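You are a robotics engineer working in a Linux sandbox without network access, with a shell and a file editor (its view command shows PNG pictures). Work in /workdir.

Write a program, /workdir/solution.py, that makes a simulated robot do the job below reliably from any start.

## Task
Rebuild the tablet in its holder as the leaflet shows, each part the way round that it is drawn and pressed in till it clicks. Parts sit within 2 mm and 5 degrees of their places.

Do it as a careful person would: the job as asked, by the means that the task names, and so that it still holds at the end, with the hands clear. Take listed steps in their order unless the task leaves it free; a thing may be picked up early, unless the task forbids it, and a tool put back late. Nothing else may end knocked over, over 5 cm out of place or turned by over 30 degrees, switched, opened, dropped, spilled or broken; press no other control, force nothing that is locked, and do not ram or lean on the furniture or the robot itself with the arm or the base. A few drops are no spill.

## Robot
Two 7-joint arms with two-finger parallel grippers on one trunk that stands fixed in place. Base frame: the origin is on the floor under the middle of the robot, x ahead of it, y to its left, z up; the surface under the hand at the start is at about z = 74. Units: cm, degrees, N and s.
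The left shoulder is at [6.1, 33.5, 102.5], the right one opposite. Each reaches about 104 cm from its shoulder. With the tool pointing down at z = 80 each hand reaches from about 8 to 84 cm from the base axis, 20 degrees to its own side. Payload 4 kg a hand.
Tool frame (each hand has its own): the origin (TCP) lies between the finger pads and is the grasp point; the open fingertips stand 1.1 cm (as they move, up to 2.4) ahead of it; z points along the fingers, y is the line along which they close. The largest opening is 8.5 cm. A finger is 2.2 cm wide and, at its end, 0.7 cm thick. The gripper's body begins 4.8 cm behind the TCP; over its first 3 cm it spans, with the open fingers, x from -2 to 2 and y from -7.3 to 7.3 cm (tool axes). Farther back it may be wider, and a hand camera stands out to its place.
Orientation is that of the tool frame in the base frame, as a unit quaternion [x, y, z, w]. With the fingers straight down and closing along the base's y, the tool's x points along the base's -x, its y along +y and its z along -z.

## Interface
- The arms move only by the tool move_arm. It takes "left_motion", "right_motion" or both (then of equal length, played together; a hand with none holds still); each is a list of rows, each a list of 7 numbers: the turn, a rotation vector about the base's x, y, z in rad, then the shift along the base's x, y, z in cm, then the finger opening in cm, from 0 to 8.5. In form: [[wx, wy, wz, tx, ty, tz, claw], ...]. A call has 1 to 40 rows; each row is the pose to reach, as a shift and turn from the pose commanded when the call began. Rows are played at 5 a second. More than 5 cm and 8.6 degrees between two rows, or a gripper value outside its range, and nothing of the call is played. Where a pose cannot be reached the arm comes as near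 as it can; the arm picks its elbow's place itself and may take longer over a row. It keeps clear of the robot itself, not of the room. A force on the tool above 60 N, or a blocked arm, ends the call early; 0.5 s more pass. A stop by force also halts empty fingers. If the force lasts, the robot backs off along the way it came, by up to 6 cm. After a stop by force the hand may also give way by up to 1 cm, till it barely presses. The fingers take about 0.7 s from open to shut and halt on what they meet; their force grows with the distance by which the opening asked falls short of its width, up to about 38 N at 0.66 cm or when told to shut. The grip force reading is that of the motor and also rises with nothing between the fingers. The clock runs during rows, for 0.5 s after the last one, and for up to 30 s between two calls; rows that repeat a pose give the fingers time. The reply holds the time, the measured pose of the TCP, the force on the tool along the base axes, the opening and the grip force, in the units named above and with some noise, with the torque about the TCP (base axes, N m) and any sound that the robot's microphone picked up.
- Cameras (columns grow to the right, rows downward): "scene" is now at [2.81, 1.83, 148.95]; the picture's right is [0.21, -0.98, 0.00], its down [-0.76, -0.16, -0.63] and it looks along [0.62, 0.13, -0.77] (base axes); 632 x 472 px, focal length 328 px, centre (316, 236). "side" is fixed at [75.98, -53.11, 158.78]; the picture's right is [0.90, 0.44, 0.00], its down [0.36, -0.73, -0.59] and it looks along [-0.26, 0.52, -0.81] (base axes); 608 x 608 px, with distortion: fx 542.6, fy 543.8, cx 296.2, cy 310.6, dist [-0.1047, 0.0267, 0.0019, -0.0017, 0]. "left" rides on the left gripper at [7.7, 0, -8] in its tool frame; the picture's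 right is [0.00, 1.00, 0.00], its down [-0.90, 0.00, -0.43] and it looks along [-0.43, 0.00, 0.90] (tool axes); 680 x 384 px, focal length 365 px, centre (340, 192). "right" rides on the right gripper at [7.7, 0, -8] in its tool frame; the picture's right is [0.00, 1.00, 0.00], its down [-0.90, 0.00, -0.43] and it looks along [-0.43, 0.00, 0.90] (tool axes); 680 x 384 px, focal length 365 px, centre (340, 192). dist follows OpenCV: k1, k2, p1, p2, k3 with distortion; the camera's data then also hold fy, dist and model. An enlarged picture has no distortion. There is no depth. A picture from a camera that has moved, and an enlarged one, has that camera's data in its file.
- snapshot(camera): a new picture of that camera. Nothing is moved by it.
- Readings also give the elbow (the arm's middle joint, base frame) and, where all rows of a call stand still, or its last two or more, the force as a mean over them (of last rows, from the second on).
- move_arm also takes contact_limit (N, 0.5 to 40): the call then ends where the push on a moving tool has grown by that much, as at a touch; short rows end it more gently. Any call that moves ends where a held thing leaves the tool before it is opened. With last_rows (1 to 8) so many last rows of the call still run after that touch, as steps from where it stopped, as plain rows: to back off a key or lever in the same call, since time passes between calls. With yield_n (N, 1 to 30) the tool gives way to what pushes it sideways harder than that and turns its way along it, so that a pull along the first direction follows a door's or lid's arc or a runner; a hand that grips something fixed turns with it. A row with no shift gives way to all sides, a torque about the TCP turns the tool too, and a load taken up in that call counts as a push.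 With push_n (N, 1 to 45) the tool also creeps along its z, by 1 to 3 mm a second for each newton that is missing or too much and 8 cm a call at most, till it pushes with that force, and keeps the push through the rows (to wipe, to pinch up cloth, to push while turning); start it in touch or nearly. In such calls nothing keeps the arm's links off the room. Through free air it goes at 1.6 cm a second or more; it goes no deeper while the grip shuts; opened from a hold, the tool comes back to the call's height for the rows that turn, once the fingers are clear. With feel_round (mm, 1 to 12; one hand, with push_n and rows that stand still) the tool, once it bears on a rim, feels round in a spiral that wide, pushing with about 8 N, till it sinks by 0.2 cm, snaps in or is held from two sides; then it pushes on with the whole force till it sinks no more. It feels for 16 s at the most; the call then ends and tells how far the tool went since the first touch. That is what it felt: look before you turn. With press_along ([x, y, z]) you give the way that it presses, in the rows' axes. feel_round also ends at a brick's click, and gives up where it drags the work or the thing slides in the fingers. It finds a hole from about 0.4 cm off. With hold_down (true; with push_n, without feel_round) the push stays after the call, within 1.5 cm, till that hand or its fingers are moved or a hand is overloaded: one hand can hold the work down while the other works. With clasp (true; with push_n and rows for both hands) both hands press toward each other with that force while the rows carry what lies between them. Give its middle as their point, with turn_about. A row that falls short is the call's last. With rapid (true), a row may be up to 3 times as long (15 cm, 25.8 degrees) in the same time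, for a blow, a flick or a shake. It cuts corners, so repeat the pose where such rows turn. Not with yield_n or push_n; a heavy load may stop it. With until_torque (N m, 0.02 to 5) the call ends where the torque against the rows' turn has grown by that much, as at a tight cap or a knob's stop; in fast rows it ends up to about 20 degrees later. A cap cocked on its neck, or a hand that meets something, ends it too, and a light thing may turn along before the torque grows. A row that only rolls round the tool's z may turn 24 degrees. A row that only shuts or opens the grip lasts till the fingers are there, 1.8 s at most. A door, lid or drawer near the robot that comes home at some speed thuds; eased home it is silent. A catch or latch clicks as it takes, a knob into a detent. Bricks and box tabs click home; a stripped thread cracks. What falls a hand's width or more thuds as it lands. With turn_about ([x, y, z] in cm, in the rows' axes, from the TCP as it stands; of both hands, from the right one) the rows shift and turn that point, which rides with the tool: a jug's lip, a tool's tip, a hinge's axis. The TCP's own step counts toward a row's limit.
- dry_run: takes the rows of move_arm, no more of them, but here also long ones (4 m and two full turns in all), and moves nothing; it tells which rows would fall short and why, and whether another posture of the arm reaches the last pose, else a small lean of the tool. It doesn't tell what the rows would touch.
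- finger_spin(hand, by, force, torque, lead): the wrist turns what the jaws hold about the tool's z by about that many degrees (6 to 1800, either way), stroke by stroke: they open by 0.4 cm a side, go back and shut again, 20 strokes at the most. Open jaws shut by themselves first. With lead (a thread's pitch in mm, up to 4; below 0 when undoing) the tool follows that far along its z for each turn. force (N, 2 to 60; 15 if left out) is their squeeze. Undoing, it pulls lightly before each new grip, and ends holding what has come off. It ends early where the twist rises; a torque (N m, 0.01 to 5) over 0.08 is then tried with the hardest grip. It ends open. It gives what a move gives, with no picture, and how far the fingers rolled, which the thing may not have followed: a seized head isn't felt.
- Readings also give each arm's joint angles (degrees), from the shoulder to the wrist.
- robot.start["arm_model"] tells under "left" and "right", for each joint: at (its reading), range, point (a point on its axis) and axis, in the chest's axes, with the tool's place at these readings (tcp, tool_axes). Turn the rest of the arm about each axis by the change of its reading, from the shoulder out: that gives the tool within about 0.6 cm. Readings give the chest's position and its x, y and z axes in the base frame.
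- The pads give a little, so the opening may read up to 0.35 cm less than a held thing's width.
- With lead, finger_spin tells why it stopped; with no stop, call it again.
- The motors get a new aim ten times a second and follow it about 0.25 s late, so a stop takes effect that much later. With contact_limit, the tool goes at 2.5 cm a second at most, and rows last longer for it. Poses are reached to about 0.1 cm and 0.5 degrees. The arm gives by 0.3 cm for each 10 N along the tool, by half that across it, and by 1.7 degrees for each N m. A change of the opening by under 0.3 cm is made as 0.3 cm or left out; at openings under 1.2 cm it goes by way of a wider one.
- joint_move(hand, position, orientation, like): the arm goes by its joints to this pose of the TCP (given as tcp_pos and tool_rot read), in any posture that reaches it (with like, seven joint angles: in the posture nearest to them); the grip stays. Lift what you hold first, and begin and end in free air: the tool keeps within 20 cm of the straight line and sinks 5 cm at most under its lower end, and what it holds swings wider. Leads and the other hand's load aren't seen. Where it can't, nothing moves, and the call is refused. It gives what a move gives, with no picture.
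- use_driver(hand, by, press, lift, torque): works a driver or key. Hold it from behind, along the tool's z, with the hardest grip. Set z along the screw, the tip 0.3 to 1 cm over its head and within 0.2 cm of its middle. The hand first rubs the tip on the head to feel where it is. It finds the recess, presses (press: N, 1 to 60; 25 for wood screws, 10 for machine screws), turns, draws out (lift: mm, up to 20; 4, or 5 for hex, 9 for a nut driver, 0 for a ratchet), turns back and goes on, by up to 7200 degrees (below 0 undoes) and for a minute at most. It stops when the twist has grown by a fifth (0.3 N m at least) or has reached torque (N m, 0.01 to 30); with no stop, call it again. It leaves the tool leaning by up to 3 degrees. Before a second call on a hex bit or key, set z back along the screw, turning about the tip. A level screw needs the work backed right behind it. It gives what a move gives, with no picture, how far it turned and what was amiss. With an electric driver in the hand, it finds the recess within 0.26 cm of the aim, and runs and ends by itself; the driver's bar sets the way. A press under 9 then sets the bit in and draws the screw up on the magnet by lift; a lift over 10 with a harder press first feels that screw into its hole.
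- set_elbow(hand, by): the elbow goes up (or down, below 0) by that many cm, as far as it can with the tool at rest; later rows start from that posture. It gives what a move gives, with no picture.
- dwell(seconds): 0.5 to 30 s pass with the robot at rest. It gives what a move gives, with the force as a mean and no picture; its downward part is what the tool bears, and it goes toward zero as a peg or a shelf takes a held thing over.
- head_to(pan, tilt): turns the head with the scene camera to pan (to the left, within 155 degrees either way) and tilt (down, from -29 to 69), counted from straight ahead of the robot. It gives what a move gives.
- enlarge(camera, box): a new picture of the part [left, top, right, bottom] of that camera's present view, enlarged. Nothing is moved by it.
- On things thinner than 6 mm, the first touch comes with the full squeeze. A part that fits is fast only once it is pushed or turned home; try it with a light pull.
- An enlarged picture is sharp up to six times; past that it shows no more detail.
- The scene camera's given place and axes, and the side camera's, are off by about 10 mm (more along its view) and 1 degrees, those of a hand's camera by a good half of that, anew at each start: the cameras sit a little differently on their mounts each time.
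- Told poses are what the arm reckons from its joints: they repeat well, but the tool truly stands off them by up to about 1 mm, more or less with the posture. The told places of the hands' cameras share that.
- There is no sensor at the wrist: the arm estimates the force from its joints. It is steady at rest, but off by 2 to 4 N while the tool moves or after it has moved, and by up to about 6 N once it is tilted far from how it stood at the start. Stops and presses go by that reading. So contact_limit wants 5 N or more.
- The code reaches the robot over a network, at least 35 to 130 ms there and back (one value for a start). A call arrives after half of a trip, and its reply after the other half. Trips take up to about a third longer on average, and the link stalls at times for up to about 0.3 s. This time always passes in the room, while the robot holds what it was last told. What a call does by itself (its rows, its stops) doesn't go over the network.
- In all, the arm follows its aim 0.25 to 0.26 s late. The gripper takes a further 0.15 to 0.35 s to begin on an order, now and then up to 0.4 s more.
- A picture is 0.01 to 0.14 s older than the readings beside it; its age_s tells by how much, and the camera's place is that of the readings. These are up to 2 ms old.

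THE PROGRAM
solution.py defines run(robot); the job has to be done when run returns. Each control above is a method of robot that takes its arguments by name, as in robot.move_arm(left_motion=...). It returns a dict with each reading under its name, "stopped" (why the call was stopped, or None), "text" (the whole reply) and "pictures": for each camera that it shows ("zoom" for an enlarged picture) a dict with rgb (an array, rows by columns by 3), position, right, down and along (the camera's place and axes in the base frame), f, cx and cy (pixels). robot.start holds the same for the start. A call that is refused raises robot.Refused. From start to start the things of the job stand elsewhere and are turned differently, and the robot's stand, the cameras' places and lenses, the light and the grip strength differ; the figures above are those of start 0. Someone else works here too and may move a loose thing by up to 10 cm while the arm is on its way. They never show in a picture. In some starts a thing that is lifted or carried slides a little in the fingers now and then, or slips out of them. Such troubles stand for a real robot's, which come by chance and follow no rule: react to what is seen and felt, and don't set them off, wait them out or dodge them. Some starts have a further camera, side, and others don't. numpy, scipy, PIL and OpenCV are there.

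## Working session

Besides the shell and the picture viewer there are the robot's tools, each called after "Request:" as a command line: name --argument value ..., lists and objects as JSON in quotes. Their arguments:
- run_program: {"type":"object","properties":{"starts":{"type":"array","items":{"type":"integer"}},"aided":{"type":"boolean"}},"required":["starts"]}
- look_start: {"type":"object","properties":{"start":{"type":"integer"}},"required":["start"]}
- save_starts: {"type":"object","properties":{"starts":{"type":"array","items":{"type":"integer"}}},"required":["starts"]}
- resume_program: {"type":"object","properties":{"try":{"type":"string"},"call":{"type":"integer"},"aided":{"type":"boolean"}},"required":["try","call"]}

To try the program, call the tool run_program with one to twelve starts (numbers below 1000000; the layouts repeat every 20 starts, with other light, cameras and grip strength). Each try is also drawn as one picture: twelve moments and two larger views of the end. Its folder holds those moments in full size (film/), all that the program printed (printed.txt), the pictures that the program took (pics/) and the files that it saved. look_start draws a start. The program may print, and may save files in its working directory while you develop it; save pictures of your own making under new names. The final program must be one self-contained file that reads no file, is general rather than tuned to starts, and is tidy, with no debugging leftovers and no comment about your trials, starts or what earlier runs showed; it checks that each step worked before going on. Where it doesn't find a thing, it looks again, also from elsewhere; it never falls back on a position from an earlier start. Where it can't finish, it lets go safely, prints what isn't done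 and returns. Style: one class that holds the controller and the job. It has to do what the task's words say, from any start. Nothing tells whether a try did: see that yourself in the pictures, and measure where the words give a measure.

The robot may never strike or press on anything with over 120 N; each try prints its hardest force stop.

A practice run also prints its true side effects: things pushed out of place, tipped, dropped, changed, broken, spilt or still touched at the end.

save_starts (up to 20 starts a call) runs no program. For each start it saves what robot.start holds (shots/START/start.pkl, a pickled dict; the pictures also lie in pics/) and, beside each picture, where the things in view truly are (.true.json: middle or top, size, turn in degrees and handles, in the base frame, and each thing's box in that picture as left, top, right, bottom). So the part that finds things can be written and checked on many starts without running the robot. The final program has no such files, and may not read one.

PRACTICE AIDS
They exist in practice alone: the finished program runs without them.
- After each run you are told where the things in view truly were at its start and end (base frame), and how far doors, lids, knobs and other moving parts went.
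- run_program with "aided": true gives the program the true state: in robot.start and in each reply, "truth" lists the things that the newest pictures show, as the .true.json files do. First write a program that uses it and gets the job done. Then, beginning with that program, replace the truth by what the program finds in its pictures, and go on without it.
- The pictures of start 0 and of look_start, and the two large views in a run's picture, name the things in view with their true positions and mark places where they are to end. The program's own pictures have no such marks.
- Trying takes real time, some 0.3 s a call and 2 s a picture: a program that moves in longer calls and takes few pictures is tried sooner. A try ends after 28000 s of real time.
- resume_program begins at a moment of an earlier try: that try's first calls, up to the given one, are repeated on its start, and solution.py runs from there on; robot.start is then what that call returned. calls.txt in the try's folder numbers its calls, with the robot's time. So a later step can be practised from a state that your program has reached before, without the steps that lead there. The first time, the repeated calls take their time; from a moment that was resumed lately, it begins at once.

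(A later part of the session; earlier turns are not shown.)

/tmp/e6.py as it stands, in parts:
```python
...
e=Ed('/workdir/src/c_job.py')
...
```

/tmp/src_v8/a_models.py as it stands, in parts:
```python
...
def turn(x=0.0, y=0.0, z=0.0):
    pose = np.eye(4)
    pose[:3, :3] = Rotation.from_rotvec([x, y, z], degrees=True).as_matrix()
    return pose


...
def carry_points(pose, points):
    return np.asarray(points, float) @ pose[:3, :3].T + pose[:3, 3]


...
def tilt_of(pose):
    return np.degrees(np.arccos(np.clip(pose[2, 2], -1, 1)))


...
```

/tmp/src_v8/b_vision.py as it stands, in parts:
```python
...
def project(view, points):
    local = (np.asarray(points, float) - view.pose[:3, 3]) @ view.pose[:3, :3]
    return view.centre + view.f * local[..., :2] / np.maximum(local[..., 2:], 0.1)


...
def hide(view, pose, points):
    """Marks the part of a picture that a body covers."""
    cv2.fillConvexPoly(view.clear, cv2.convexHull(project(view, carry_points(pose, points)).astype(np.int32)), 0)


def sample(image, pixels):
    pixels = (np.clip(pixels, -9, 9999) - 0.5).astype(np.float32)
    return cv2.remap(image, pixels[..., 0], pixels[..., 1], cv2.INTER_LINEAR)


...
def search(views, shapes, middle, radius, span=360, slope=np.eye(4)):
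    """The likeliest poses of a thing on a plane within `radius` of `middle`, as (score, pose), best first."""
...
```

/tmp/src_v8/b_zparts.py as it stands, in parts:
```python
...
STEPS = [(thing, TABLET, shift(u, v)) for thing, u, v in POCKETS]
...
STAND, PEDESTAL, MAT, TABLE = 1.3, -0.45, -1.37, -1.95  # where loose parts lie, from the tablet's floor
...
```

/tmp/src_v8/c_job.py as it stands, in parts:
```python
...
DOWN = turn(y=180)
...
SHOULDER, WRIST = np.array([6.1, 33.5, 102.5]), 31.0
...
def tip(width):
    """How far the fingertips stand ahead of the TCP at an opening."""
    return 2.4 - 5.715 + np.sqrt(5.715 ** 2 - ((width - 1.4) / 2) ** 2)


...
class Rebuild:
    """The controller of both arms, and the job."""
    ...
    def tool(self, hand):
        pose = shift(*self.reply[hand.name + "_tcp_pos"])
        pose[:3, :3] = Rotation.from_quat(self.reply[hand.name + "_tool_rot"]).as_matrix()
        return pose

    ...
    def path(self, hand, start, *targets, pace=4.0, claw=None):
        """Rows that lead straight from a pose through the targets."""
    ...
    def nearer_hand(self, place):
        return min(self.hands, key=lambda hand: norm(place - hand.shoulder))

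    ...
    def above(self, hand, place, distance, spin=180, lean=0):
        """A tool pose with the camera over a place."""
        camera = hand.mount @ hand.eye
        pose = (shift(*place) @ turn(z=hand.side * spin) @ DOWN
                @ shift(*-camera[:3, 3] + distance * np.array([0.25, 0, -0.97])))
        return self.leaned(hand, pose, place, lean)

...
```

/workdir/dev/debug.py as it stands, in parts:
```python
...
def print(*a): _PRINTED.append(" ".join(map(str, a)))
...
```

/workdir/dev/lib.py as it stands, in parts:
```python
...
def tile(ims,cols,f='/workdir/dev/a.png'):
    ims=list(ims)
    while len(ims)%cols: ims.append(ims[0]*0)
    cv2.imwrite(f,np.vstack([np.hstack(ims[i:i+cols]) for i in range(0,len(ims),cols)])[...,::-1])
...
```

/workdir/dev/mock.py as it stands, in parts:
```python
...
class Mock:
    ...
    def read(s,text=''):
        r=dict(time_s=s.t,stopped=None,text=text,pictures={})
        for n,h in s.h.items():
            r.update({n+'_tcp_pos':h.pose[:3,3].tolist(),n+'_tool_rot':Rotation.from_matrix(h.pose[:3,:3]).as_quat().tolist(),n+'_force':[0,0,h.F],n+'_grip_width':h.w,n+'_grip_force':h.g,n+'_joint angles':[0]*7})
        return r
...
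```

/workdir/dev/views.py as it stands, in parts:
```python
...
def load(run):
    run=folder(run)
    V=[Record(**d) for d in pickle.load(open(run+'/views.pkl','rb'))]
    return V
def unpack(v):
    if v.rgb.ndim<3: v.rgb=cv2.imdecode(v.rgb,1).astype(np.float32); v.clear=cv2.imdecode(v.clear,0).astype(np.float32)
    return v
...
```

```bash
cd /workdir && for s in 55 61; do grep -n -A12 "TWIST" runs/040_start$s/log.txt | grep -E "TWIST|torque|CHECK|text" | cut -c1-200; grep -B22 -A30 "TWIST" runs/040_start$s/log.txt | grep CHECK; done; cat src/b_vision.py
```

```text
525: 773.9 TWIST
527- 775.2 torque [0.09, 0.39, 0.05]
532- 779.2   CHECK [0.01 0.01 0.   0.17] match 0.86 
535- 780.5   CHECK [0.02 0.01 0.   0.17] match 0.95 
754:1078.9 TWIST
756-1080.3 torque [-0.08, 0.02, -0.1]
762-1092.4   CHECK [-0.01  0.02  0.    0.37] match 0.99 
765-1093.7   CHECK [0.02 0.02 0.   0.37] match 0.92 
 756.8   CHECK [ 0.03 -0.03 -0.   -0.04] match 0.87 
 767.0   CHECK [-0.    0.02  0.   -0.06] match 0.86 
 779.2   CHECK [0.01 0.01 0.   0.17] match 0.86 
 780.5   CHECK [0.02 0.01 0.   0.17] match 0.95 
 782.1   CHECK [-0.    0.01  0.   -0.03] match 0.97 
 806.6   CHECK [-0.    0.07  0.   -0.03] match 0.86 
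1049.7   CHECK [ 0.02 -0.02  0.    0.39] match 0.98 
1064.9   CHECK [-0.01  0.01  0.    0.31] match 0.99 
1092.4   CHECK [-0.01  0.02  0.    0.37] match 0.99 
1093.7   CHECK [0.02 0.02 0.   0.37] match 0.92 
1095.2   CHECK [0.01 0.01 0.   0.48] match 0.93 
521: 759.3 TWIST
523- 760.7 torque [-0.2, 0.04, 0.15]
528- 765.1   CHECK [0.01 0.02 0.   0.51] match 0.85 
531- 766.4   CHECK [0.04 0.02 0.   0.4 ] match 0.97 
747:1059.0 TWIST
749-1060.4 torque [-0.15, -0.44, -0.04]
755-1071.7   CHECK [0.01 0.02 0.   1.6 ] match 0.97 
758-1073.1   CHECK [0.04 0.   0.   1.57] match 0.96 
 742.7   CHECK [ 0.05 -0.02 -0.    0.34] match 0.86 
 753.0   CHECK [0.02 0.02 0.   0.39] match 0.84 
 765.1   CHECK [0.01 0.02 0.   0.51] match 0.85 
 766.4   CHECK [0.04 0.02 0.   0.4 ] match 0.97 
 768.1   CHECK [0.01 0.01 0.   0.48] match 0.99 
1033.3   CHECK [0.03 0.03 0.   1.93] match 0.99 
1045.0   CHECK [0.   0.01 0.   0.93] match 0.94 
1071.7   CHECK [0.01 0.02 0.   1.6 ] match 0.97 
1073.1   CHECK [0.04 0.   0.   1.57] match 0.96 
1074.8   CHECK [0.   0.02 0.   1.7 ] match 0.95 


# ---------------------------------------------------------------- pictures

def outline(shape, spacing):
    """Points along a shape's edge and their outward normals."""
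    points, normals = [], []
    inner = shape.half - shape.corner
    for quarter, sign in enumerate(np.array([(1, 1), (-1, 1), (-1, -1), (1, -1)])):
        axis = quarter % 2
        count = int(round(2 * inner[1 - axis] / spacing))
        normal = np.eye(2)[axis] * sign
        for k in range(count):
            along = inner[1 - axis] * ((2 * k + 1) / count - 1)
            points.append(normal * shape.half + np.eye(2)[1 - axis] * along)
            normals.append(normal)
        count = int(np.ceil(1.5 * shape.corner / spacing))
        for k in range(count):
            angle = np.pi / 2 * (quarter + (k + 0.5) / count)
            normals.append(np.array([np.cos(angle), np.sin(angle)]))
            points.append(inner * sign + shape.corner * normals[-1])
    return shape.middle + np.reshape(points, (-1, 2)), np.reshape(normals, (-1, 2))


def outside(shape, points):
    """How far points lie outside a shape."""
    beyond = abs(points - shape.middle) - shape.half + shape.corner
    return norm(np.maximum(beyond, 0), axis=-1) + np.minimum(beyond.max(-1), 0) - shape.corner


def edges_of(shapes):
    """Rows of point, normal, whether the edge is a side's foot, and the step in colour across it."""
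    rows = []
    for index, shape in enumerate(shapes):
        under = [other for other in shapes[:index] if outside(other, shape.middle) < 0]
        step = np.log(np.add(under[-1].colour, 25) / np.add(shape.colour, 25)) if under else np.zeros(3)
        points, normals = outline(shape, 0.04 + 0.08 * np.sqrt(shape.half.sum()))
        bevel = 0.0 if shape.foot is None else 0.022
        rows += [[*(p - bevel * n), shape.top, *n, 0, 0, *step] for p, n in zip(points, normals)]
        if bevel:
            rows += [[*p, shape.foot + bevel, *n, 0, 1, *step] for p, n in zip(points, normals)]
    return np.array(rows)


def inner_edges(thing):
    return thing.edges[len(edges_of(thing.shapes[:1])):]


def project(view, points):
    local = (np.asarray(points, float) - view.pose[:3, 3]) @ view.pose[:3, :3]
    return view.centre + view.f * local[..., :2] / np.maximum(local[..., 2:], 0.1)


def corners_of(thing, margin):
    return [(*(thing.half + margin) * (u, v), z) for u in (-1, 1) for v in (-1, 1) for z in (thing.foot, thing.height)]


def hide(view, pose, points):
    """Marks the part of a picture that a body covers."""
    cv2.fillConvexPoly(view.clear, cv2.convexHull(project(view, carry_points(pose, points)).astype(np.int32)), 0)


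def sample(image, pixels):
    pixels = (np.clip(pixels, -9, 9999) - 0.5).astype(np.float32)
    return cv2.remap(image, pixels[..., 0], pixels[..., 1], cv2.INTER_LINEAR)


def softened(view, place, size):
    """The picture, blurred by about `size` cm as seen at a place."""
    return cv2.GaussianBlur(view.rgb, (0, 0), max(0.5, size * view.f / norm(place - view.pose[:3, 3])))


def without_dots(view, place, size):
    """A view without the dark dots that are under `size` cm across as seen at a place."""
    across = int(size * view.f / norm(place - view.pose[:3, 3])) | 1
    spot = cv2.getStructuringElement(cv2.MORPH_ELLIPSE, (across, across))
    return Record(**{**vars(view), "rgb": cv2.morphologyEx(view.rgb, cv2.MORPH_CLOSE, spot)})


def edge_profiles(views, edges, pose, reach):
    """For each edge point in sight: the contrast along a line across it, and how the pose moves it."""
    contrasts, slopes = [np.zeros((0, 41))], [np.zeros((0, 6))]
    for view in views:
        rays = edges[:, :3] - carry_points(inverse(pose), view.pose[:3, 3])
        facing = -np.sum(rays * edges[:, 3:6], 1) / norm(rays, axis=1)
        clear = sample(view.clear, project(view, carry_points(pose, edges[:, :3]))[None])[0] > 0.99
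        keep = clear & ((edges[:, 6] == 0) | (facing > 0.2))
        if not keep.any():
            continue
        points, normals, rays = edges[keep, :3], edges[keep, 3:6], rays[keep]
        lines = points[:, None] + normals[:, None] * (np.arange(-21, 22) * reach / 20)[:, None]
        blur = max(0.02, reach / 18)
        colours = sample(softened(view, pose[:3, 3], blur), project(view, carry_points(pose, lines)))
        steps = (colours[:, 2:] - colours[:, :-2]) / (colours.mean(axis=1, keepdims=True) + 25)
        contrast = norm(steps, axis=2) * max(blur, 0.8 * norm(rays, axis=1).mean() / view.f) / (reach / 10)
        wanted = edges[keep, None, 7:]
        alike = (np.sum(steps * wanted, 2) + 1e-9) / (norm(steps, axis=2) * norm(wanted, axis=2) + 1e-9)
        contrast *= np.clip(1.3 * alike, 0.15, 1)
        seen = normals - np.outer(np.sum(normals * rays, 1) / rays[:, 2], [0, 0, 1])
        contrasts.append(contrast)
        slopes.append(np.c_[seen, np.radians(np.cross(points, seen))])
    return np.vstack(contrasts), np.vstack(slopes)


def guesses(views, edges, pose, reach, angle):
    """The few shifts and turns of a pose, in its own plane, that put its edges on the most contrast."""
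    contrast, slopes = edge_profiles(views, edges, pose, reach)
    if len(contrast) < 12:
        return []
    angle = min(angle, 0.7 * reach / max(abs(slopes[:, 5]).max(), 1e-3))
    shifts = np.linspace(-0.8, 0.8, 25) * reach
    grid = np.array(list(itertools.product(shifts, shifts, np.linspace(-angle, angle, 13))))
    index = np.rint(grid @ slopes[:, [0, 1, 5]].T * 20 / reach).astype(int) + 21
    strength = np.pad(contrast / (contrast + 0.06), ((0, 0), (1, 1)), mode="mean")
    votes, best = strength[np.arange(len(strength)), np.clip(index, 0, 42)].sum(1), []
    enough = 0.8 * votes.max()
    while len(best) < 4 and votes.max() >= enough > 0:
        u, v, yaw = grid[votes.argmax()]
        best.append(pose @ shift(u, v) @ turn(z=yaw))
        votes[np.hypot(grid[:, 0] - u, grid[:, 1] - v) < max(0.1, 0.2 * reach)] = 0
    return best


def refine(views, edges, pose, reach, expected, spread):
    """Pulls a pose onto the nearest edges. Gives it with the share of edge points that then match."""
    spread = np.maximum(spread, 1e-4)
    for span in [reach / 3 ** k for k in range(1, 4) if reach / 3 ** k > 0.15] + [0.12, 0.1]:
        contrast, slopes = edge_profiles(views, edges, pose, span)
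        if len(contrast) < 12:
            return pose, 0.0
        offsets, rows, step = np.linspace(-span, span, 41), np.arange(len(contrast)), np.zeros(6)
        peaks = contrast[:, 1:-1] * (contrast[:, 1:-1] >= contrast[:, :-2]) * (contrast[:, 1:-1] > contrast[:, 2:])
        moved = to_vector(inverse(expected) @ pose)
        for width in np.array([0.4, 0.35, 0.3, 0.3, 0.3]) * span:
            near = np.exp(-0.5 * ((offsets[1:-1] - (slopes @ step)[:, None]) / (1.2 * width)) ** 2)
            best = (peaks * near).argmax(1) + 1
            before, peak, after = (contrast[rows, best + k] for k in (-1, 0, 1))
            between = np.clip((after - before) / (4 * peak - 2 * before - 2 * after + 1e-9), -1, 1)
            found = offsets[best] + between * span / 20
            weight = peak / (peak + 0.06) / (1 + ((found - slopes @ step) / width) ** 2) / (0.5 * span) ** 2
            step = np.linalg.solve(slopes.T * weight @ slopes + np.diag(spread ** -2.0),
                                   slopes.T * weight @ found - moved / spread ** 2)
        pose = pose @ from_vector(step)
    return pose, np.mean((abs(found - slopes @ step) < 0.04) * np.minimum(peak / 0.05, 1))


def best_of(fits):
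    return max(fits, key=lambda entry: entry[1])


def fit(views, edges, pose, reach, spread):
    """The pose within `reach` that lays a thing's edges on those in the pictures, and how well (0 to 1).

    `spread` says how uncertain each of the pose's six values is.
    """
    return best_of(refine(views, edges, guess, reach, pose, spread)
                   for guess in guesses(views, edges, pose, reach, 3 * spread[5]) + [pose])


def at_height(view, pose, height):
    """The pose slid along its line of sight to another height."""
    ray = pose[:3, 3] - view.pose[:3, 3]
    return shift(*ray * (height - pose[2, 3]) / ray[2]) @ pose


def locate(views, thing, guess, heights):
    """The pose and match of a thing, perhaps tilted, at any of some heights, from a guess in the first picture."""
    first, edges, top = views[0], thing.edges, shift(z=thing.shapes[0].top)

    def at(pose, height):
        return at_height(first, pose @ top, height + top[2, 3]) @ inverse(top)

    def judged(pose, match):  # the pictures need not agree to a hair
        apart = [refine([view], edges, pose, 0.5, pose, [1, 1, 0, 0, 0, 0]) for view in views]
        alone = np.mean([own_match - norm((own - pose)[:3, 3]) for own, own_match in apart])
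        return pose, max(match, alone) + 0.08 * (tilt_of(pose) < 1)

    spread = [1, 1, 0, 0, 0, 4] if tilt_of(guess) < 1 else [1, 1, 0, 10, 10, 5]
    guess = best_of(fit([first], edges, at(guess, height), 0.4, spread) for height in heights[1::3])[0]
    starts = [at(guess, height) for height in heights]
    pose, match = best_of(judged(*refine(views, edges, start, 0.9, start, [1, 1, 1, 0, 0, 4])) for start in starts)
    tilted = [pose @ top @ turn(u, v) @ inverse(top) for u in (-22, 0, 22) for v in (-22, 0, 22) if match < 0.95]
    return best_of([(pose, match)] + [judged(*fit(views, edges, start, 0.5, [1, 1, 1, 12, 12, 5])) for start in tilted])


def markings(views, thing, pose):
    """How well the markings on a part's face match at a pose (0 to 1)."""
    return refine(views, inner_edges(thing), pose, 0.1, pose, np.zeros(6))[1]


def stands_out(view, thing, pose):
    """Whether a face of a thing's plain colour lies at a pose and differs from what is on all four sides of it."""
    def colour(middle, half):
        points = carry_points(pose @ shift(*middle, thing.height), floor_grid(half, 20))
        return np.log(sample(view.rgb, project(view, points)).mean((0, 1)) + 25)

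    inside = colour((0, 0), 0.6 * thing.half)
    steps = [abs(colour(way * (thing.half + 0.12), 0.6 * thing.half * abs(way[::-1])) - inside).max()
             for way in np.array([(1, 0), (0, 1), (-1, 0), (0, -1)])]
    return min(steps) > 0.2 and np.ptp(inside - np.log(np.add(thing.shapes[0].colour, 25))) < 0.55


def clutter(view, pose, half):
    """The share of a level rectangle in which a picture shows edges, as of mats, stands and rims."""
    light = np.log(softened(view, pose[:3, 3], 0.08) + 25)
    edges = np.float32(cv2.morphologyEx(light, cv2.MORPH_GRADIENT, np.ones((3, 3))).max(2) > 0.1) * view.clear
    return sample(edges, project(view, carry_points(pose, floor_grid(half, 6)))).mean()


def features(image):
    """Edge directions regardless of sign, and colour regardless of brightness."""
    light = np.log(cv2.GaussianBlur(image, (0, 0), 0.6) + 25)
    gx, gy = (cv2.Sobel(light, cv2.CV_32F, *order, scale=1 / 8) for order in ((1, 0), (0, 1)))
    square = np.sum(gx * gx + gy * gy, 2)
    direction = np.dstack([np.sum(gx * gx - gy * gy, 2), np.sum(2 * gx * gy, 2)]) / (square + 0.01)[..., None]
    colour = np.dstack([light[..., 0] - light[..., 1], light[..., 2] - light[..., :2].mean(2)])
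    return cv2.GaussianBlur(direction, (0, 0), 0.8), colour


def comes_along(before, after, thing, pose):
    """Whether what lies round a part has risen with the hand from one picture to the next."""
    ground, rise = carry_points(pose, floor_grid(thing.half + 3.5, 8)), after.tool @ inverse(before.tool)
    hide(before, pose, corners_of(thing, 0.25))
    hide(after, rise @ pose, corners_of(thing, 0.25))
    edges, clear = [], True
    for view, points in (before, ground), (after, ground), (after, carry_points(rise, ground)):
        pixels = project(view, points)
        edges.append(features(sample(softened(view, pose[:3, 3], 0.06), pixels))[0])
        clear &= cv2.erode(sample(view.clear, pixels), np.ones((5, 5))) > 0.99
    unlike_stayed, unlike_rose = (np.sum((edges[0] - later)[clear] ** 2) for later in edges[1:])
    LOGRISE(unlike_stayed, unlike_rose)
    return unlike_stayed > 1.1 * unlike_rose + 3


def floor_grid(half, scale):
    u, v = (np.arange(-round(h * scale), round(h * scale) + 1) / scale for h in half)
    return np.dstack([*np.meshgrid(u, v), np.zeros((len(v), len(u)))])


def drawing(shapes, scale):
    """A thing's picture from above, and the mask of its footprint."""
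    grid = floor_grid(shapes[0].half + 4 / scale, scale)[..., :2]
    image, covers = np.full((*grid.shape[:2], 3), GREY, np.float32), []
    for shape in shapes:
        covers.append(outside(shape, grid) * scale)
        image += (np.clip(0.5 - covers[-1], 0, 1)[..., None] * (shape.colour - image)).astype(np.float32)
    return image, (covers[0] < 2).astype(np.float32), (covers[0] < -1).astype(np.float32)


def search(views, shapes, middle, radius, span=360, slope=np.eye(4)):
    """The likeliest poses of a thing on a plane within `radius` of `middle`, as (score, pose), best first."""
    size, top = norm(shapes[0].half), shapes[0].top
    scale = min(14.0, 26 / size ** 0.7)
    image, footprint, body = drawing(shapes, scale)
    direction, colour = features(image)
    direction, colour = direction * footprint[..., None], colour * body[..., None]
    grid = floor_grid([radius + size] * 2, scale) + [0, 0, top]
    images = [softened(view, middle, 0.35 / scale) for view in views]

    def match(picture, pattern):
        return cv2.matchTemplate(picture, np.ascontiguousarray(pattern), cv2.TM_CCORR)

    found = []
    for yaw in np.arange(0, min(span, 90), 10 if size < 2.5 else 5):
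        frame = shift(*middle) @ slope @ turn(z=yaw)
        above, clear = np.zeros(grid.shape, np.float32), np.zeros(grid.shape[:2], np.float32)
        for view, rgb in zip(views, images):
            pixels = project(view, carry_points(frame, grid))
            fresh = (sample(view.clear, pixels) > 0.99) & (clear == 0)
            above[fresh], clear[fresh] = sample(rgb, pixels)[fresh], 1
        seen_direction, seen_colour = features(above)
        seen_direction *= cv2.erode(clear, np.ones((7, 7)))[..., None]
        for quarter in range(max(1, span // 90)):
            lines, tint, wide, inner = (np.rot90(a, -quarter) for a in (direction, colour, footprint, body))
            energy = match(np.sum(seen_direction ** 2, 2), wide) + 0.1 * np.sum(lines ** 2)
            score = match(seen_direction, lines * (-1) ** quarter) / np.sqrt(energy * np.sum(lines ** 2))
            unlike = match(np.sum(seen_colour ** 2, 2), inner) - 2 * match(seen_colour, tint) + np.sum(tint ** 2)
            score -= 0.8 * np.sqrt(np.maximum(unlike, 0) / inner.sum()) / (1 + norm(tint) / np.sqrt(inner.sum()))
            for _ in range(4):
                _, value, _, spot = cv2.minMaxLoc(score)
                place = (np.array(spot) - (np.array(score.shape[::-1]) - 1) / 2) / scale
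                found.append((value, frame @ shift(*place) @ turn(z=90 * quarter)))
                cv2.circle(score, spot, int(shapes[0].half.min() * scale) + 1, -9, -1)
    best = []
    for value, pose in sorted(found, key=lambda entry: -entry[0]):
        if all(norm(pose[:3, 3] - other[:3, 3]) > shapes[0].half.min() for _, other in best):
            best.append((value, pose))
    return best[:6]


def changes(before, after, height):
    """The patches, on a level at that height, in which two pictures from about one place differ.

    Also marks them in the later picture.
    """
    rows, columns = after.clear.shape
    pixels = np.dstack(np.meshgrid(np.arange(2 * columns), np.arange(2 * rows))) / 2 + 0.25
    rays = np.dstack([(pixels - after.centre) / after.f, np.ones(pixels.shape[:2])]) @ after.pose[:3, :3].T
    places = after.pose[:3, 3] + rays * (height - after.pose[2, 3]) / np.minimum(rays[..., 2:], -0.2)
    old, new = (np.log(sample(cv2.GaussianBlur(view.rgb, (0, 0), 1.2), project(view, places)) + 25)
                for view in (before, after))
    clear = sample(before.clear, project(before, places)) * sample(after.clear, pixels) > 0.99
    white = np.log(240 + 25)
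    fair = clear & (np.maximum(old, new).max(2) < white)
    for channel in range(3):
        was, now = (np.float64(image[fair, channel][::7]) for image in (old, new))
        exposure = np.polyfit(was, now, 2, w=1 / (0.04 + abs(now - was - np.median(now - was))))
        ceiling = min(white, np.polyval(exposure, white))
        old[..., channel] = np.minimum(np.polyval(exposure, old[..., channel]), ceiling)
        new[..., channel] = np.minimum(new[..., channel], ceiling)
    cell = (after.pose[2, 3] - height) / after.f / 2
    flicker = 0.25 * cv2.morphologyEx(old, cv2.MORPH_GRADIENT, np.ones((9, 9))).max(2)  # of thin lines and edges
    excess = abs(new - old).max(2) - flicker
    changed = cv2.morphologyEx(np.uint8(clear & (excess > 0.06)), cv2.MORPH_OPEN, np.ones((5, 5)))
    after.changed = np.float32(cv2.dilate(changed, np.ones((3, 3))))[::2, ::2]
    count, labels = cv2.connectedComponents(cv2.dilate(changed, np.ones((13, 13))))
    patches = [places[(labels == label) & (changed > 0)] for label in range(1, count)]
    return [Record(area=len(points) * cell ** 2, place=(points.min(0) + points.max(0)) / 2,
                   radius=np.ptp(points, axis=0).max() / 2) for points in patches]
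```

```bash
cd /workdir && cat dev/views.py; python3 - <<'E'
import pickle
V=pickle.load(open('runs/040_start55/views.pkl','rb'))
for i,v in enumerate(V):
    if 1280<v['t']<1395: print(i,v['tag'],v['t'])
E
```

```text
# usage: views.py RUN COLS SCALE  index|a-b|word ...
exec(open('/workdir/dev/lib.py').read())
def folder(run):
    if run=='-': return sorted(glob.glob('/workdir/runs/*'))[-1]
    n,_,st=run.partition(':')
    return glob.glob('/workdir/runs/%03d_*%s'%(int(n),'start'+st if st else ''))[0]
def load(run):
    run=folder(run)
    V=[Record(**d) for d in pickle.load(open(run+'/views.pkl','rb'))]
    return V
def unpack(v):
    if v.rgb.ndim<3: v.rgb=cv2.imdecode(v.rgb,1).astype(np.float32); v.clear=cv2.imdecode(v.clear,0).astype(np.float32)
    return v
if __name__=='__main__':
    V=load(sys.argv[1]); cols=int(sys.argv[2]); k=float(sys.argv[3]); sel=[]
    for a in sys.argv[4:]:
        if a.isdigit(): sel.append(V[int(a)])
        elif a[0].isdigit(): i,j=map(int,a.split('-')); sel+=V[i:j+1]
        else: sel+=[v for v in V if all(w in v.tag for w in a.split('+'))]
    ims=[]
    for v in sel:
        unpack(v); im=cv2.resize(v.rgb.astype(np.uint8),None,fx=k,fy=k,interpolation=cv2.INTER_AREA if k<1 else cv2.INTER_CUBIC)
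        cs,_=cv2.findContours(cv2.resize(v.clear,im.shape[1::-1]).astype(np.uint8),cv2.RETR_LIST,cv2.CHAIN_APPROX_SIMPLE); cv2.drawContours(im,cs,-1,(0,160,0),1)
        if hasattr(v,'best'): overlay(v,v.best[0],v.best[1],k,im=im)
        cv2.putText(im,v.tag+(' %.2f'%v.best[2] if hasattr(v,'best') else ''),(3,14),0,0.45,(255,255,0),1); ims.append(im)
    tile(ims,cols)
223 223 refresh r tablet 1329.9
224 224 sight r antenna 1329.9
225 225 view_from_above r  1339.5
226 226 sight r charging board 1344.2
227 227 sight r charging board 1345.5
228 228 grasp r  1350.4
229 229 grasp r  1351.7
230 230 look_at_held r charging board 1351.7
231 231 look_at_held r charging board 1356.1
232 232 refresh r tablet 1356.1
233 233 refresh r tablet 1364.2
234 234 sight r charging board 1364.2
235 235 refresh r tablet 1374.6
236 236 sight r charging board 1374.6
237 237 refresh r tablet 1375.9
238 238 sight r charging board 1375.9
239 239 refresh r tablet 1377.4
240 240 sight r charging board 1377.4
241 241 view_from_above r  1389.0
242 242 recognise r charging board 1391.2
243 243 recognise r charging board 1392.5
```

```bash
cd /workdir && python3 dev/views.py 40:55 2 1 225 241 242 243
```

```text
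(no output)
```

View /workdir/dev/a.png

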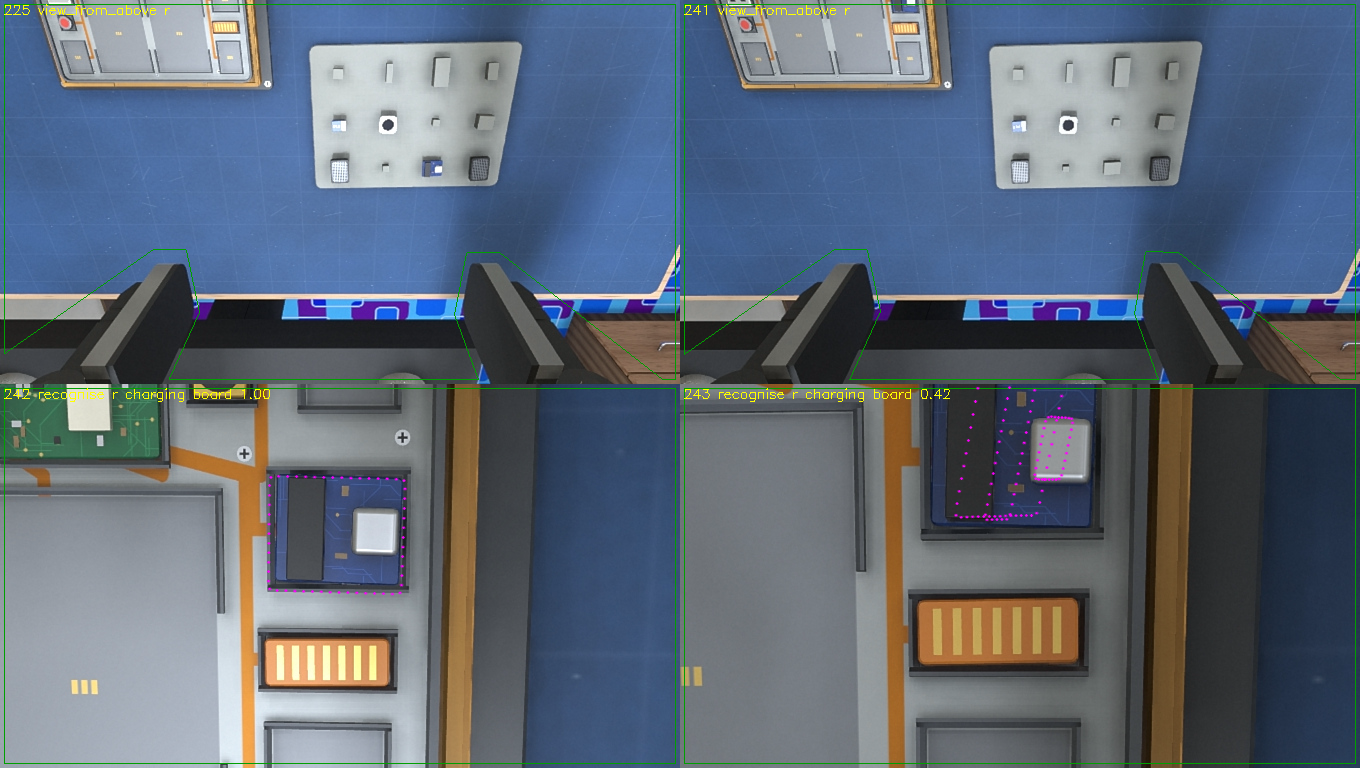

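```bash
cd /workdir && ls shots | tr '\n' ' '; ls shots/0 shots/0/pics 2>/dev/null | head -20; cat dev/lib.py | head -21; sed -n 1,92p dev/mock.py
```

```text
0 1 10 11 12 13 14 15 16 17 18 19 2 3 4 5 6 7 8 9 shots/0:
pics
start.pkl

shots/0/pics:
000_left.json
000_left.png
000_left.true.json
000_right.json
000_right.png
000_right.true.json
000_scene.json
000_scene.png
000_scene.true.json
000_side.json
000_side.png
000_side.true.json
import pickle, json, glob, time, sys, os
src=''.join(open(f).read() for f in sorted(glob.glob('/workdir/src/[ab]_*.py')))
exec(compile(src,'src','exec'))
np.set_printoptions(precision=3,suppress=True,linewidth=200)
def mkview(p,c=np.zeros(6),hide=True):
    R=np.array([p['right'],p['down'],p['along']],float).T; u,_,vt=np.linalg.svd(R)
    T=np.eye(4); T[:3,:3]=u@vt; T[:3,3]=p['position']; T=T@from_vector(np.r_[c[:3],np.degrees(c[3:])])
    clear=np.zeros(p['rgb'].shape[:2],np.float32); clear[3:-3,3:-3]=1
    if hide and p['f']<370: clear[240:,:245]=0; clear[240:,435:]=0
    return Record(rgb=p['rgb'].astype(np.float32),pose=T,f=p['f'],centre=np.array([p['cx'],p['cy']]),clear=clear)
def overlay(view,edges,pose,k=1,col=(255,0,255),im=None):
    if im is None: im=cv2.resize(np.clip(view.rgb,0,255).astype(np.uint8),None,fx=k,fy=k,interpolation=cv2.INTER_CUBIC)
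    rays=edges[:,:3]-carry_points(inverse(pose),view.pose[:3,3]); facing=-np.sum(rays*edges[:,3:6],1)/norm(rays,axis=1)
    for p in project(view,carry_points(pose,edges[(edges[:,6]==0)|(facing>0.2),:3])):
        cv2.circle(im,(int((p[0]*k-.5)*16),int((p[1]*k-.5)*16)),12,col,-1,cv2.LINE_AA,4)
    return im
def tile(ims,cols,f='/workdir/dev/a.png'):
    ims=list(ims)
    while len(ims)%cols: ims.append(ims[0]*0)
    cv2.imwrite(f,np.vstack([np.hstack(ims[i:i+cols]) for i in range(0,len(ims),cols)])[...,::-1])
cL=np.load('/workdir/dev/cam0_left.npy'); cR=np.load('/workdir/dev/cam0_right.npy')
# kinematic mock for smoke tests. usage: mock.py START [fault words: slip=N move=N off=N]
import sys,os,json,glob,time
os.makedirs('/tmp/mock%s'%sys.argv[1],exist_ok=True); os.chdir('/tmp/mock%s'%sys.argv[1])
exec(compile(open('/workdir/solution.py').read(),'solution.py','exec'))
F=dict(a.split('=') for a in sys.argv[2:])
NAMES={'antenna module':'antenna','tablet battery':'battery'}
MKINDS={s[0].name:s[0] for s in STEPS}
TAB={0:(60,12),9:(70,12),13:(70,7),15:(65,-3)}
class Mock:
    class Refused(Exception): pass
    def __init__(s,n):
        seen={}
        for f in glob.glob('/workdir/shots/%d/pics/*.true.json'%n):
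            d=json.load(open(f)); d=d['things'] if isinstance(d,dict) else d
            for t in d: seen[(t['name'],tuple(t['centre']))]=t
        s.parts=[]
        for t in seen.values():
            k=MKINDS[NAMES.get(t['name'],t['name'])]
            s.parts.append(Record(kind=k,pose=shift(*t['centre'][:2],77.25 if k is COVER else 75.51)@turn(z=t['yaw']),seated=False))
        bats=[p for p in s.parts if p.kind is BATTERY]
        s.parts.append(Record(kind=PLATE,pose=shift(*(bats[0].pose[:3,3]+bats[1].pose[:3,3])/2)@turn(z=yaw_of(bats[0].pose))@shift(0,-8.3),seated=False))
        s.tab=shift(*TAB[n],75.96)@turn(z=-90)
        s.h={n:Record(aim=shift(45,12*k,105)@DOWN,pose=shift(45,12*k,105)@DOWN,w=8.5,held=None,F=0,g=0) for n,k in(('left',1),('right',-1))}
        s.t=0; s.start=s.read(); s.picks=0
    def read(s,text=''):
        r=dict(time_s=s.t,stopped=None,text=text,pictures={})
        for n,h in s.h.items():
            r.update({n+'_tcp_pos':h.pose[:3,3].tolist(),n+'_tool_rot':Rotation.from_matrix(h.pose[:3,:3]).as_quat().tolist(),n+'_force':[0,0,h.F],n+'_grip_width':h.w,n+'_grip_force':h.g,n+'_joint angles':[0]*7})
        return r
    def dwell(s,seconds): return s.read()
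    def joint_move(s,hand,position,orientation,like):
        p=shift(*position); p[:3,:3]=Rotation.from_quat(orientation).as_matrix(); s.h[hand].aim=s.h[hand].pose=p; return s.read()
    def seat(s,p):
        c=[(s.tab@(STEPS[0][2] if b is BOARD else STEPS[-3][2] if b is COVER else np.eye(4))@q) for k,b,q in STEPS if k is p.kind]
        return min(c,key=lambda q:norm(q[:3,3]-p.pose[:3,3]))
    def drop(s,p,flip=False):
        if tilt_of(p.pose)>100 or flip:
            p.up=getattr(p,'up',None) or p.kind; p.kind=lies_of(p.up)[int(F.get('lie',1))] if p.kind is p.up else p.up
        elif tilt_of(p.pose)>45 and hasattr(p,'up'): p.kind=p.up
        if p.kind is not getattr(p,'up',p.kind) or tilt_of(p.pose)>45: p.pose=levelled(p.pose,74.01); return
        q=s.seat(p); d=norm(q[:2,3]-p.pose[:2,3])
        p.pose=levelled(p.pose,q[2,3]+0.1 if d<3 else (76.3 if abs(carry_points(inverse(s.tab),p.pose[:3,3])[:2]/[10.6,6.7]).max()<1 else 74.01)-p.kind.foot)
        if p.kind is COVER and d<4: p.pose=q@shift(0.2,-0.3,0.1)
    def move_arm(s,left_motion=None,right_motion=None,**o):
        text=''
        for n,m in(('left',left_motion),('right',right_motion)):
            if not m: continue
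            h=s.h[n]; base=h.aim; assert len(m)<=40
            for r in m:
                s.t+=.2; p=base.copy(); p[:3,:3]=Rotation.from_rotvec(r[:3]).as_matrix()@base[:3,:3]; p[:3,3]+=r[3:6]
                d=to_vector(inverse(h.aim)@p); assert norm(d[:3])<=5 and norm(d[3:])<=8.6 and 0<=r[6]<=8.5,(d,r)
                st=Rebuild.stretch(Record(shoulder=SHOULDER*[1,1 if n=='left' else -1,1]),p)
                if st>73.6: text='short'; builtins.print('SHORT',n,st)
                old=h.pose; h.aim=p; ground,on=74.0,None; pt=carry_points(p,(0,0,2.3))
                if abs(carry_points(inverse(s.tab),pt)[:2]/[10.2,6.3]).max()<1: ground=75.96
                for q in s.parts:
                    if h.held is None and q.kind is getattr(q,'up',q.kind) and (h.w<0.6 or h.w<2*q.kind.half[0]-1.5 and abs(p[:3,1]@q.pose[:3,0])>.9 and q.kind.spread) and p[2,2]<-.75 and abs(carry_points(inverse(q.pose),pt)[:2]/(q.kind.half+.3)).max()<1 and q.pose[2,3]+q.kind.height>ground: ground,on=q.pose[2,3]+q.kind.height,q
                pen=max(0,ground-lowest(p,h.w)); h.pose=shift(z=pen)@p; was=h.F; h.F=pen*11
                if on and not on.seated and 0<h.F<8 and was>2: on.pose=levelled(levelled(h.pose@DOWN)@inverse(levelled(old@DOWN))@on.pose,on.pose[2,3])
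                if on and not on.seated and h.F>15 and norm(s.seat(on)[:2,3]-on.pose[:2,3])<.3: on.seated=True; on.pose=s.seat(on); text+='heard: snap\n'
                if h.held is None:
                    for q in s.parts:
                        l=carry_points(inverse(q.pose),pt)
                        if q.kind is COVER: w=.65; near=r[6]==0 and norm(l-[0,-4.3,-.3])<1.5 and p[2,2]>-.9
                        else: w=1.2 if q.kind is MOTOR else 2*abs((inverse(q.pose)@p)[:2,1])@q.kind.half; near=norm(l[:2])<1.6 and abs(l[2])<.6+1.2*(p[2,2]>-.7)
                        if near and r[6]<w<h.w and not q.seated:
                            h.held=q; h.w=w; h.g=18; s.picks+=1; h.rel=inverse(h.pose)@q.pose; h.rows=0
                            if q.kind is COVER: h.rel=inverse(shift(*NEAR_EDGE)@SIDEWAYS@shift(0,THICKNESS/2,1.9-tip(THICKNESS)))
                if h.held is None: h.w=r[6]
                else:
                    h.held.pose=h.pose@h.rel; h.rows+=1
                    if F.get('off')==str(s.picks) and r[6]>h.w: h.held.pose=h.held.pose@shift(.5,.3)@turn(z=8)
                    if r[6]>h.w or F.get('slip')==str(s.picks) and h.rows==int(F.get('row',14)): s.drop(h.held,'lie' in F and r[6]<h.w); h.held=None; h.w=r[6]; h.g=0
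        s.t+=.5; return s.read(text)
    def snapshot(s,camera): return dict(text='',pictures={camera:s.render(camera,[0,0,680,384])})
    def enlarge(s,camera,box): return dict(text='',pictures={'zoom':s.render(camera,box)})
    def render(s,n,b):
        cam=np.eye(4); cam[:3,:3]=np.array([[0,1,0],[-.9023,0,-.431],[-.431,0,.9023]]).T; cam[:3,3]=7.6,0,-8; cam=s.h[n].pose@cam
        k=680/(b[2]-b[0]); v=Record(pose=cam@shift(.1,-.2,.3),f=365*k,centre=(np.array([340,192])-b[:2])*k)
        im=np.full((768,1360,3),(60,85,140),np.uint8)
        def paint(pose,shapes):
            for q in shapes:
                o=outline(q,.2)[0]; pts=np.vstack([np.c_[o,np.full(len(o),z)] for z in (q.top,q.top if q.foot is None else q.foot)])
                if q.corner==0: pts=np.array([[*(q.middle+q.half*(a,c)),q.top] for a in(-1,1) for c in(-1,1)])
                for pp,c in ((pts,.7),(pts[pts[:,2]==q.top],1)):
                    px=project(v,carry_points(pose,pp))*2-.5
                    if abs(px).max()<2e4: cv2.fillConvexPoly(im,cv2.convexHull((px*16).astype(np.int32)),[c*x for x in q.colour],cv2.LINE_8,4)
        paint(s.tab,TABLET.shapes+SCREWS)
        for p in sorted(s.parts,key=lambda p:p.pose[2,3]): paint(p.pose,p.kind.shapes)
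        im=cv2.GaussianBlur(cv2.resize(im,(680,384),interpolation=cv2.INTER_AREA),(0,0),.6)
        return dict(rgb=im,position=cam[:3,3],right=cam[:3,0],down=cam[:3,1],along=cam[:3,2],f=v.f,cx=v.centre[0],cy=v.centre[1])
m=Mock(int(sys.argv[1])); 'last' in F and STEPS.__setitem__(slice(int(F['last']),-3),[]); run(m); print=builtins.print; print(*_PRINTED,sep='\n'); print('seated',sum(p.seated for p in m.parts),'of',len(m.parts),'t',m.t)
```

```bash
cd /workdir && cat > dev/t16.py <<'E'
# coverage of the overview picture, by layout
import glob,pickle,sys,re
exec(''.join(l for f in sorted(glob.glob('/workdir/src/*.py')) for l in open(f) if 'LOGR' not in l))
np.set_printoptions(precision=1,suppress=True,linewidth=200)
L={}
for f in sorted(glob.glob('/workdir/runs/0[234]*/state00.pkl')):
    n=int(re.search(r'start(\d+)',f)[1])%20; s=pickle.load(open(f,'rb'))
    if 'holder' in s: L[n]=s
J=Rebuild.__new__(Rebuild)
cam=np.eye(4); cam[:3,:3]=np.array([[0,1,0],[-.9023,0,-.431],[-.431,0,.9023]]).T; cam[:3,3]=7.6,0,-8
J.hands=[Record(name=n,side=k,shoulder=SHOULDER*[1,k,1],mount=cam,eye=np.eye(4),floor=75.96) for n,k in(('left',1),('right',-1))]
def margin(view,p,r):
    # largest ring (cm) round p that is in the clear picture
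    for rad in np.arange(0,12,0.5):
        pts=np.array([p+rad*turn(z=a)[:3,0] for a in range(0,360,20)])
        if sample(view.clear,project(view,pts)[None]).min()<.99: return rad
    return 12
def mk(hand,tool):
    v=Record(pose=tool@cam,f=365,centre=np.array([340,192]),clear=np.pad(np.ones((376,672),np.float32),4)); gap=4.25
    for side in(-1,1): hide(v,tool,[(x*wide,side*y,tip(2*gap)+.1-back) for x in(-1,1) for back,wide,thick in((0,1.2,.9),(3.7,1.3,1.7),(7,1.5,3)) for y in(gap-.05,gap+thick)])
    return v
def old(s,e): return np.r_[(s+e)[:2]/2-(3,0),75.96],42
def new(s,e):
    far,near=max(s[0],e[0]),min(s[0],e[0])
    d=max(42,1.3*(far-near+A+B)); return np.r_[max((far+near)/2-3,far+A-0.295*d),(s[1]+e[1])/2,75.96],d
A,B=map(float,sys.argv[1:3])
for f in (old,new):
  R=[]
  for n,s in sorted(L.items()):
    t=s['holder']; P={'tablet':t}; lo={k:list(v) for k,v in s['loose'].items()}
    for th,base,seat in STEPS:
        P[th.name]=e=P[base.name]@seat
        if not lo.get(th.name): continue
        st=lo[th.name].pop()[:3,3]; e=e[:3,3]; h=J.nearer_hand(st); m,d=f(st,e); tool=J.above(h,m,d); v=mk(h,tool)
        R.append((n,margin(v,st,0),margin(v,e,0),min(margin(v,carry_points(t,(u,w,TABLE)),0) for u in(-4,0,4) for w in(-12,-16)),d,tilt_of(tool@DOWN),abs(st[0]-e[0]),abs(st[1]-e[1])))
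  R=np.array(R); print(f.__name__,len(L),len(R))
  for k,name in enumerate('start end spots dist lean dx dy'.split(),1): print('  ',name,np.percentile(R[:,k],[0,2,5,10,25,50,90,100]))
E
python3 dev/t16.py 6 8
```

```text
old 20 310
   start [ 4.5  6.   6.5  7.5  9.5 12.  12.  12. ]
   end [ 0.   1.   1.   2.   4.   6.  10.5 12. ]
   spots [ 0.   1.   2.2  3.   5.5  8.5 12.  12. ]
   dist [42. 42. 42. 42. 42. 42. 42. 42.]
   lean [ 0.  0.  0.  0.  0.  0.  6. 16.]
   dx [ 0.   0.2  0.6  1.2  3.1  6.1 13.9 19.1]
   dy [ 9.1 10.7 11.8 14.8 22.2 29.2 42.5 48.9]
new 20 310
   start [ 5.5  6.   6.5  7.5  9.5 11.5 12.  12. ]
   end [ 5.5  5.5  5.5  5.5  5.5  6.  10.5 12. ]
   spots [ 0.   1.   2.   3.   5.   7.5 12.  12. ]
   dist [42. 42. 42. 42. 42. 42. 42. 43.]
   lean [ 0.  0.  0.  0.  0.  0.  6. 16.]
   dx [ 0.   0.2  0.6  1.2  3.1  6.1 13.9 19.1]
   dy [ 9.1 10.7 11.8 14.8 22.2 29.2 42.5 48.9]
```

```bash
cd /workdir && python3 - <<'E'
exec(open('dev/views.py').read().replace("if __name__=='__main__':","if 0:"))
ims=[]
for r in ('40:55','40:61'):
    V=load(r); S=[v for v in V if 'motor' in v.tag and ('sight' in v.tag)]
    for v in (S[0],S[1],S[-1]): ims.append(cv2.resize(unpack(v).rgb.astype(np.uint8),None,fx=.7,fy=.7))
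tile(ims,3)
E
for f in shots/*/pics/000_scene.true.json; do python3 - $f <<'E'
import json,sys,glob,os
import numpy as np
seen={}
for f in glob.glob(os.path.dirname(sys.argv[1])+'/*.true.json'):
    d=json.load(open(f)); d=d['things'] if isinstance(d,dict) else d
    for t in d: seen[(t['name'],tuple(t['centre']))]=t
m=[t['yaw'] for t in seen.values() if 'motor' in t['name']]
o=[(t['yaw']+135)%90-135 for t in seen.values() if not any(w in t['name'] for w in('motor','batt','main','cover','plate'))]
print(m, round(np.mean(o),1) if o else None, round(np.ptp(o),1) if o else None, end=' | ')
E
done
```

```text
[-87.0] -88.5 7.0 | [-78.0] -79.8 6.0 | [-66.0] -67.7 6.0 | [-89.0] -90.5 7.0 | [-96.0] -97.3 6.0 | [-109.0] -110.8 6.0 | [-114.0] -115.8 6.0 | [-87.0] -88.8 6.0 | [-105.0] -106.8 6.0 | [-121.0] -123.0 6.0 | [-87.0] -88.3 6.0 | [-85.0] -86.8 6.0 | [-96.0] -97.3 6.0 | [-110.0] -112.0 6.0 | [-57.0] -58.8 6.0 | [-87.0] -88.6 7.0 | [-121.0] -122.5 7.0 | [-57.0] -58.5 7.0 | [-104.0] -106.2 6.0 | [-92.0] -93.3 6.0 | 
```

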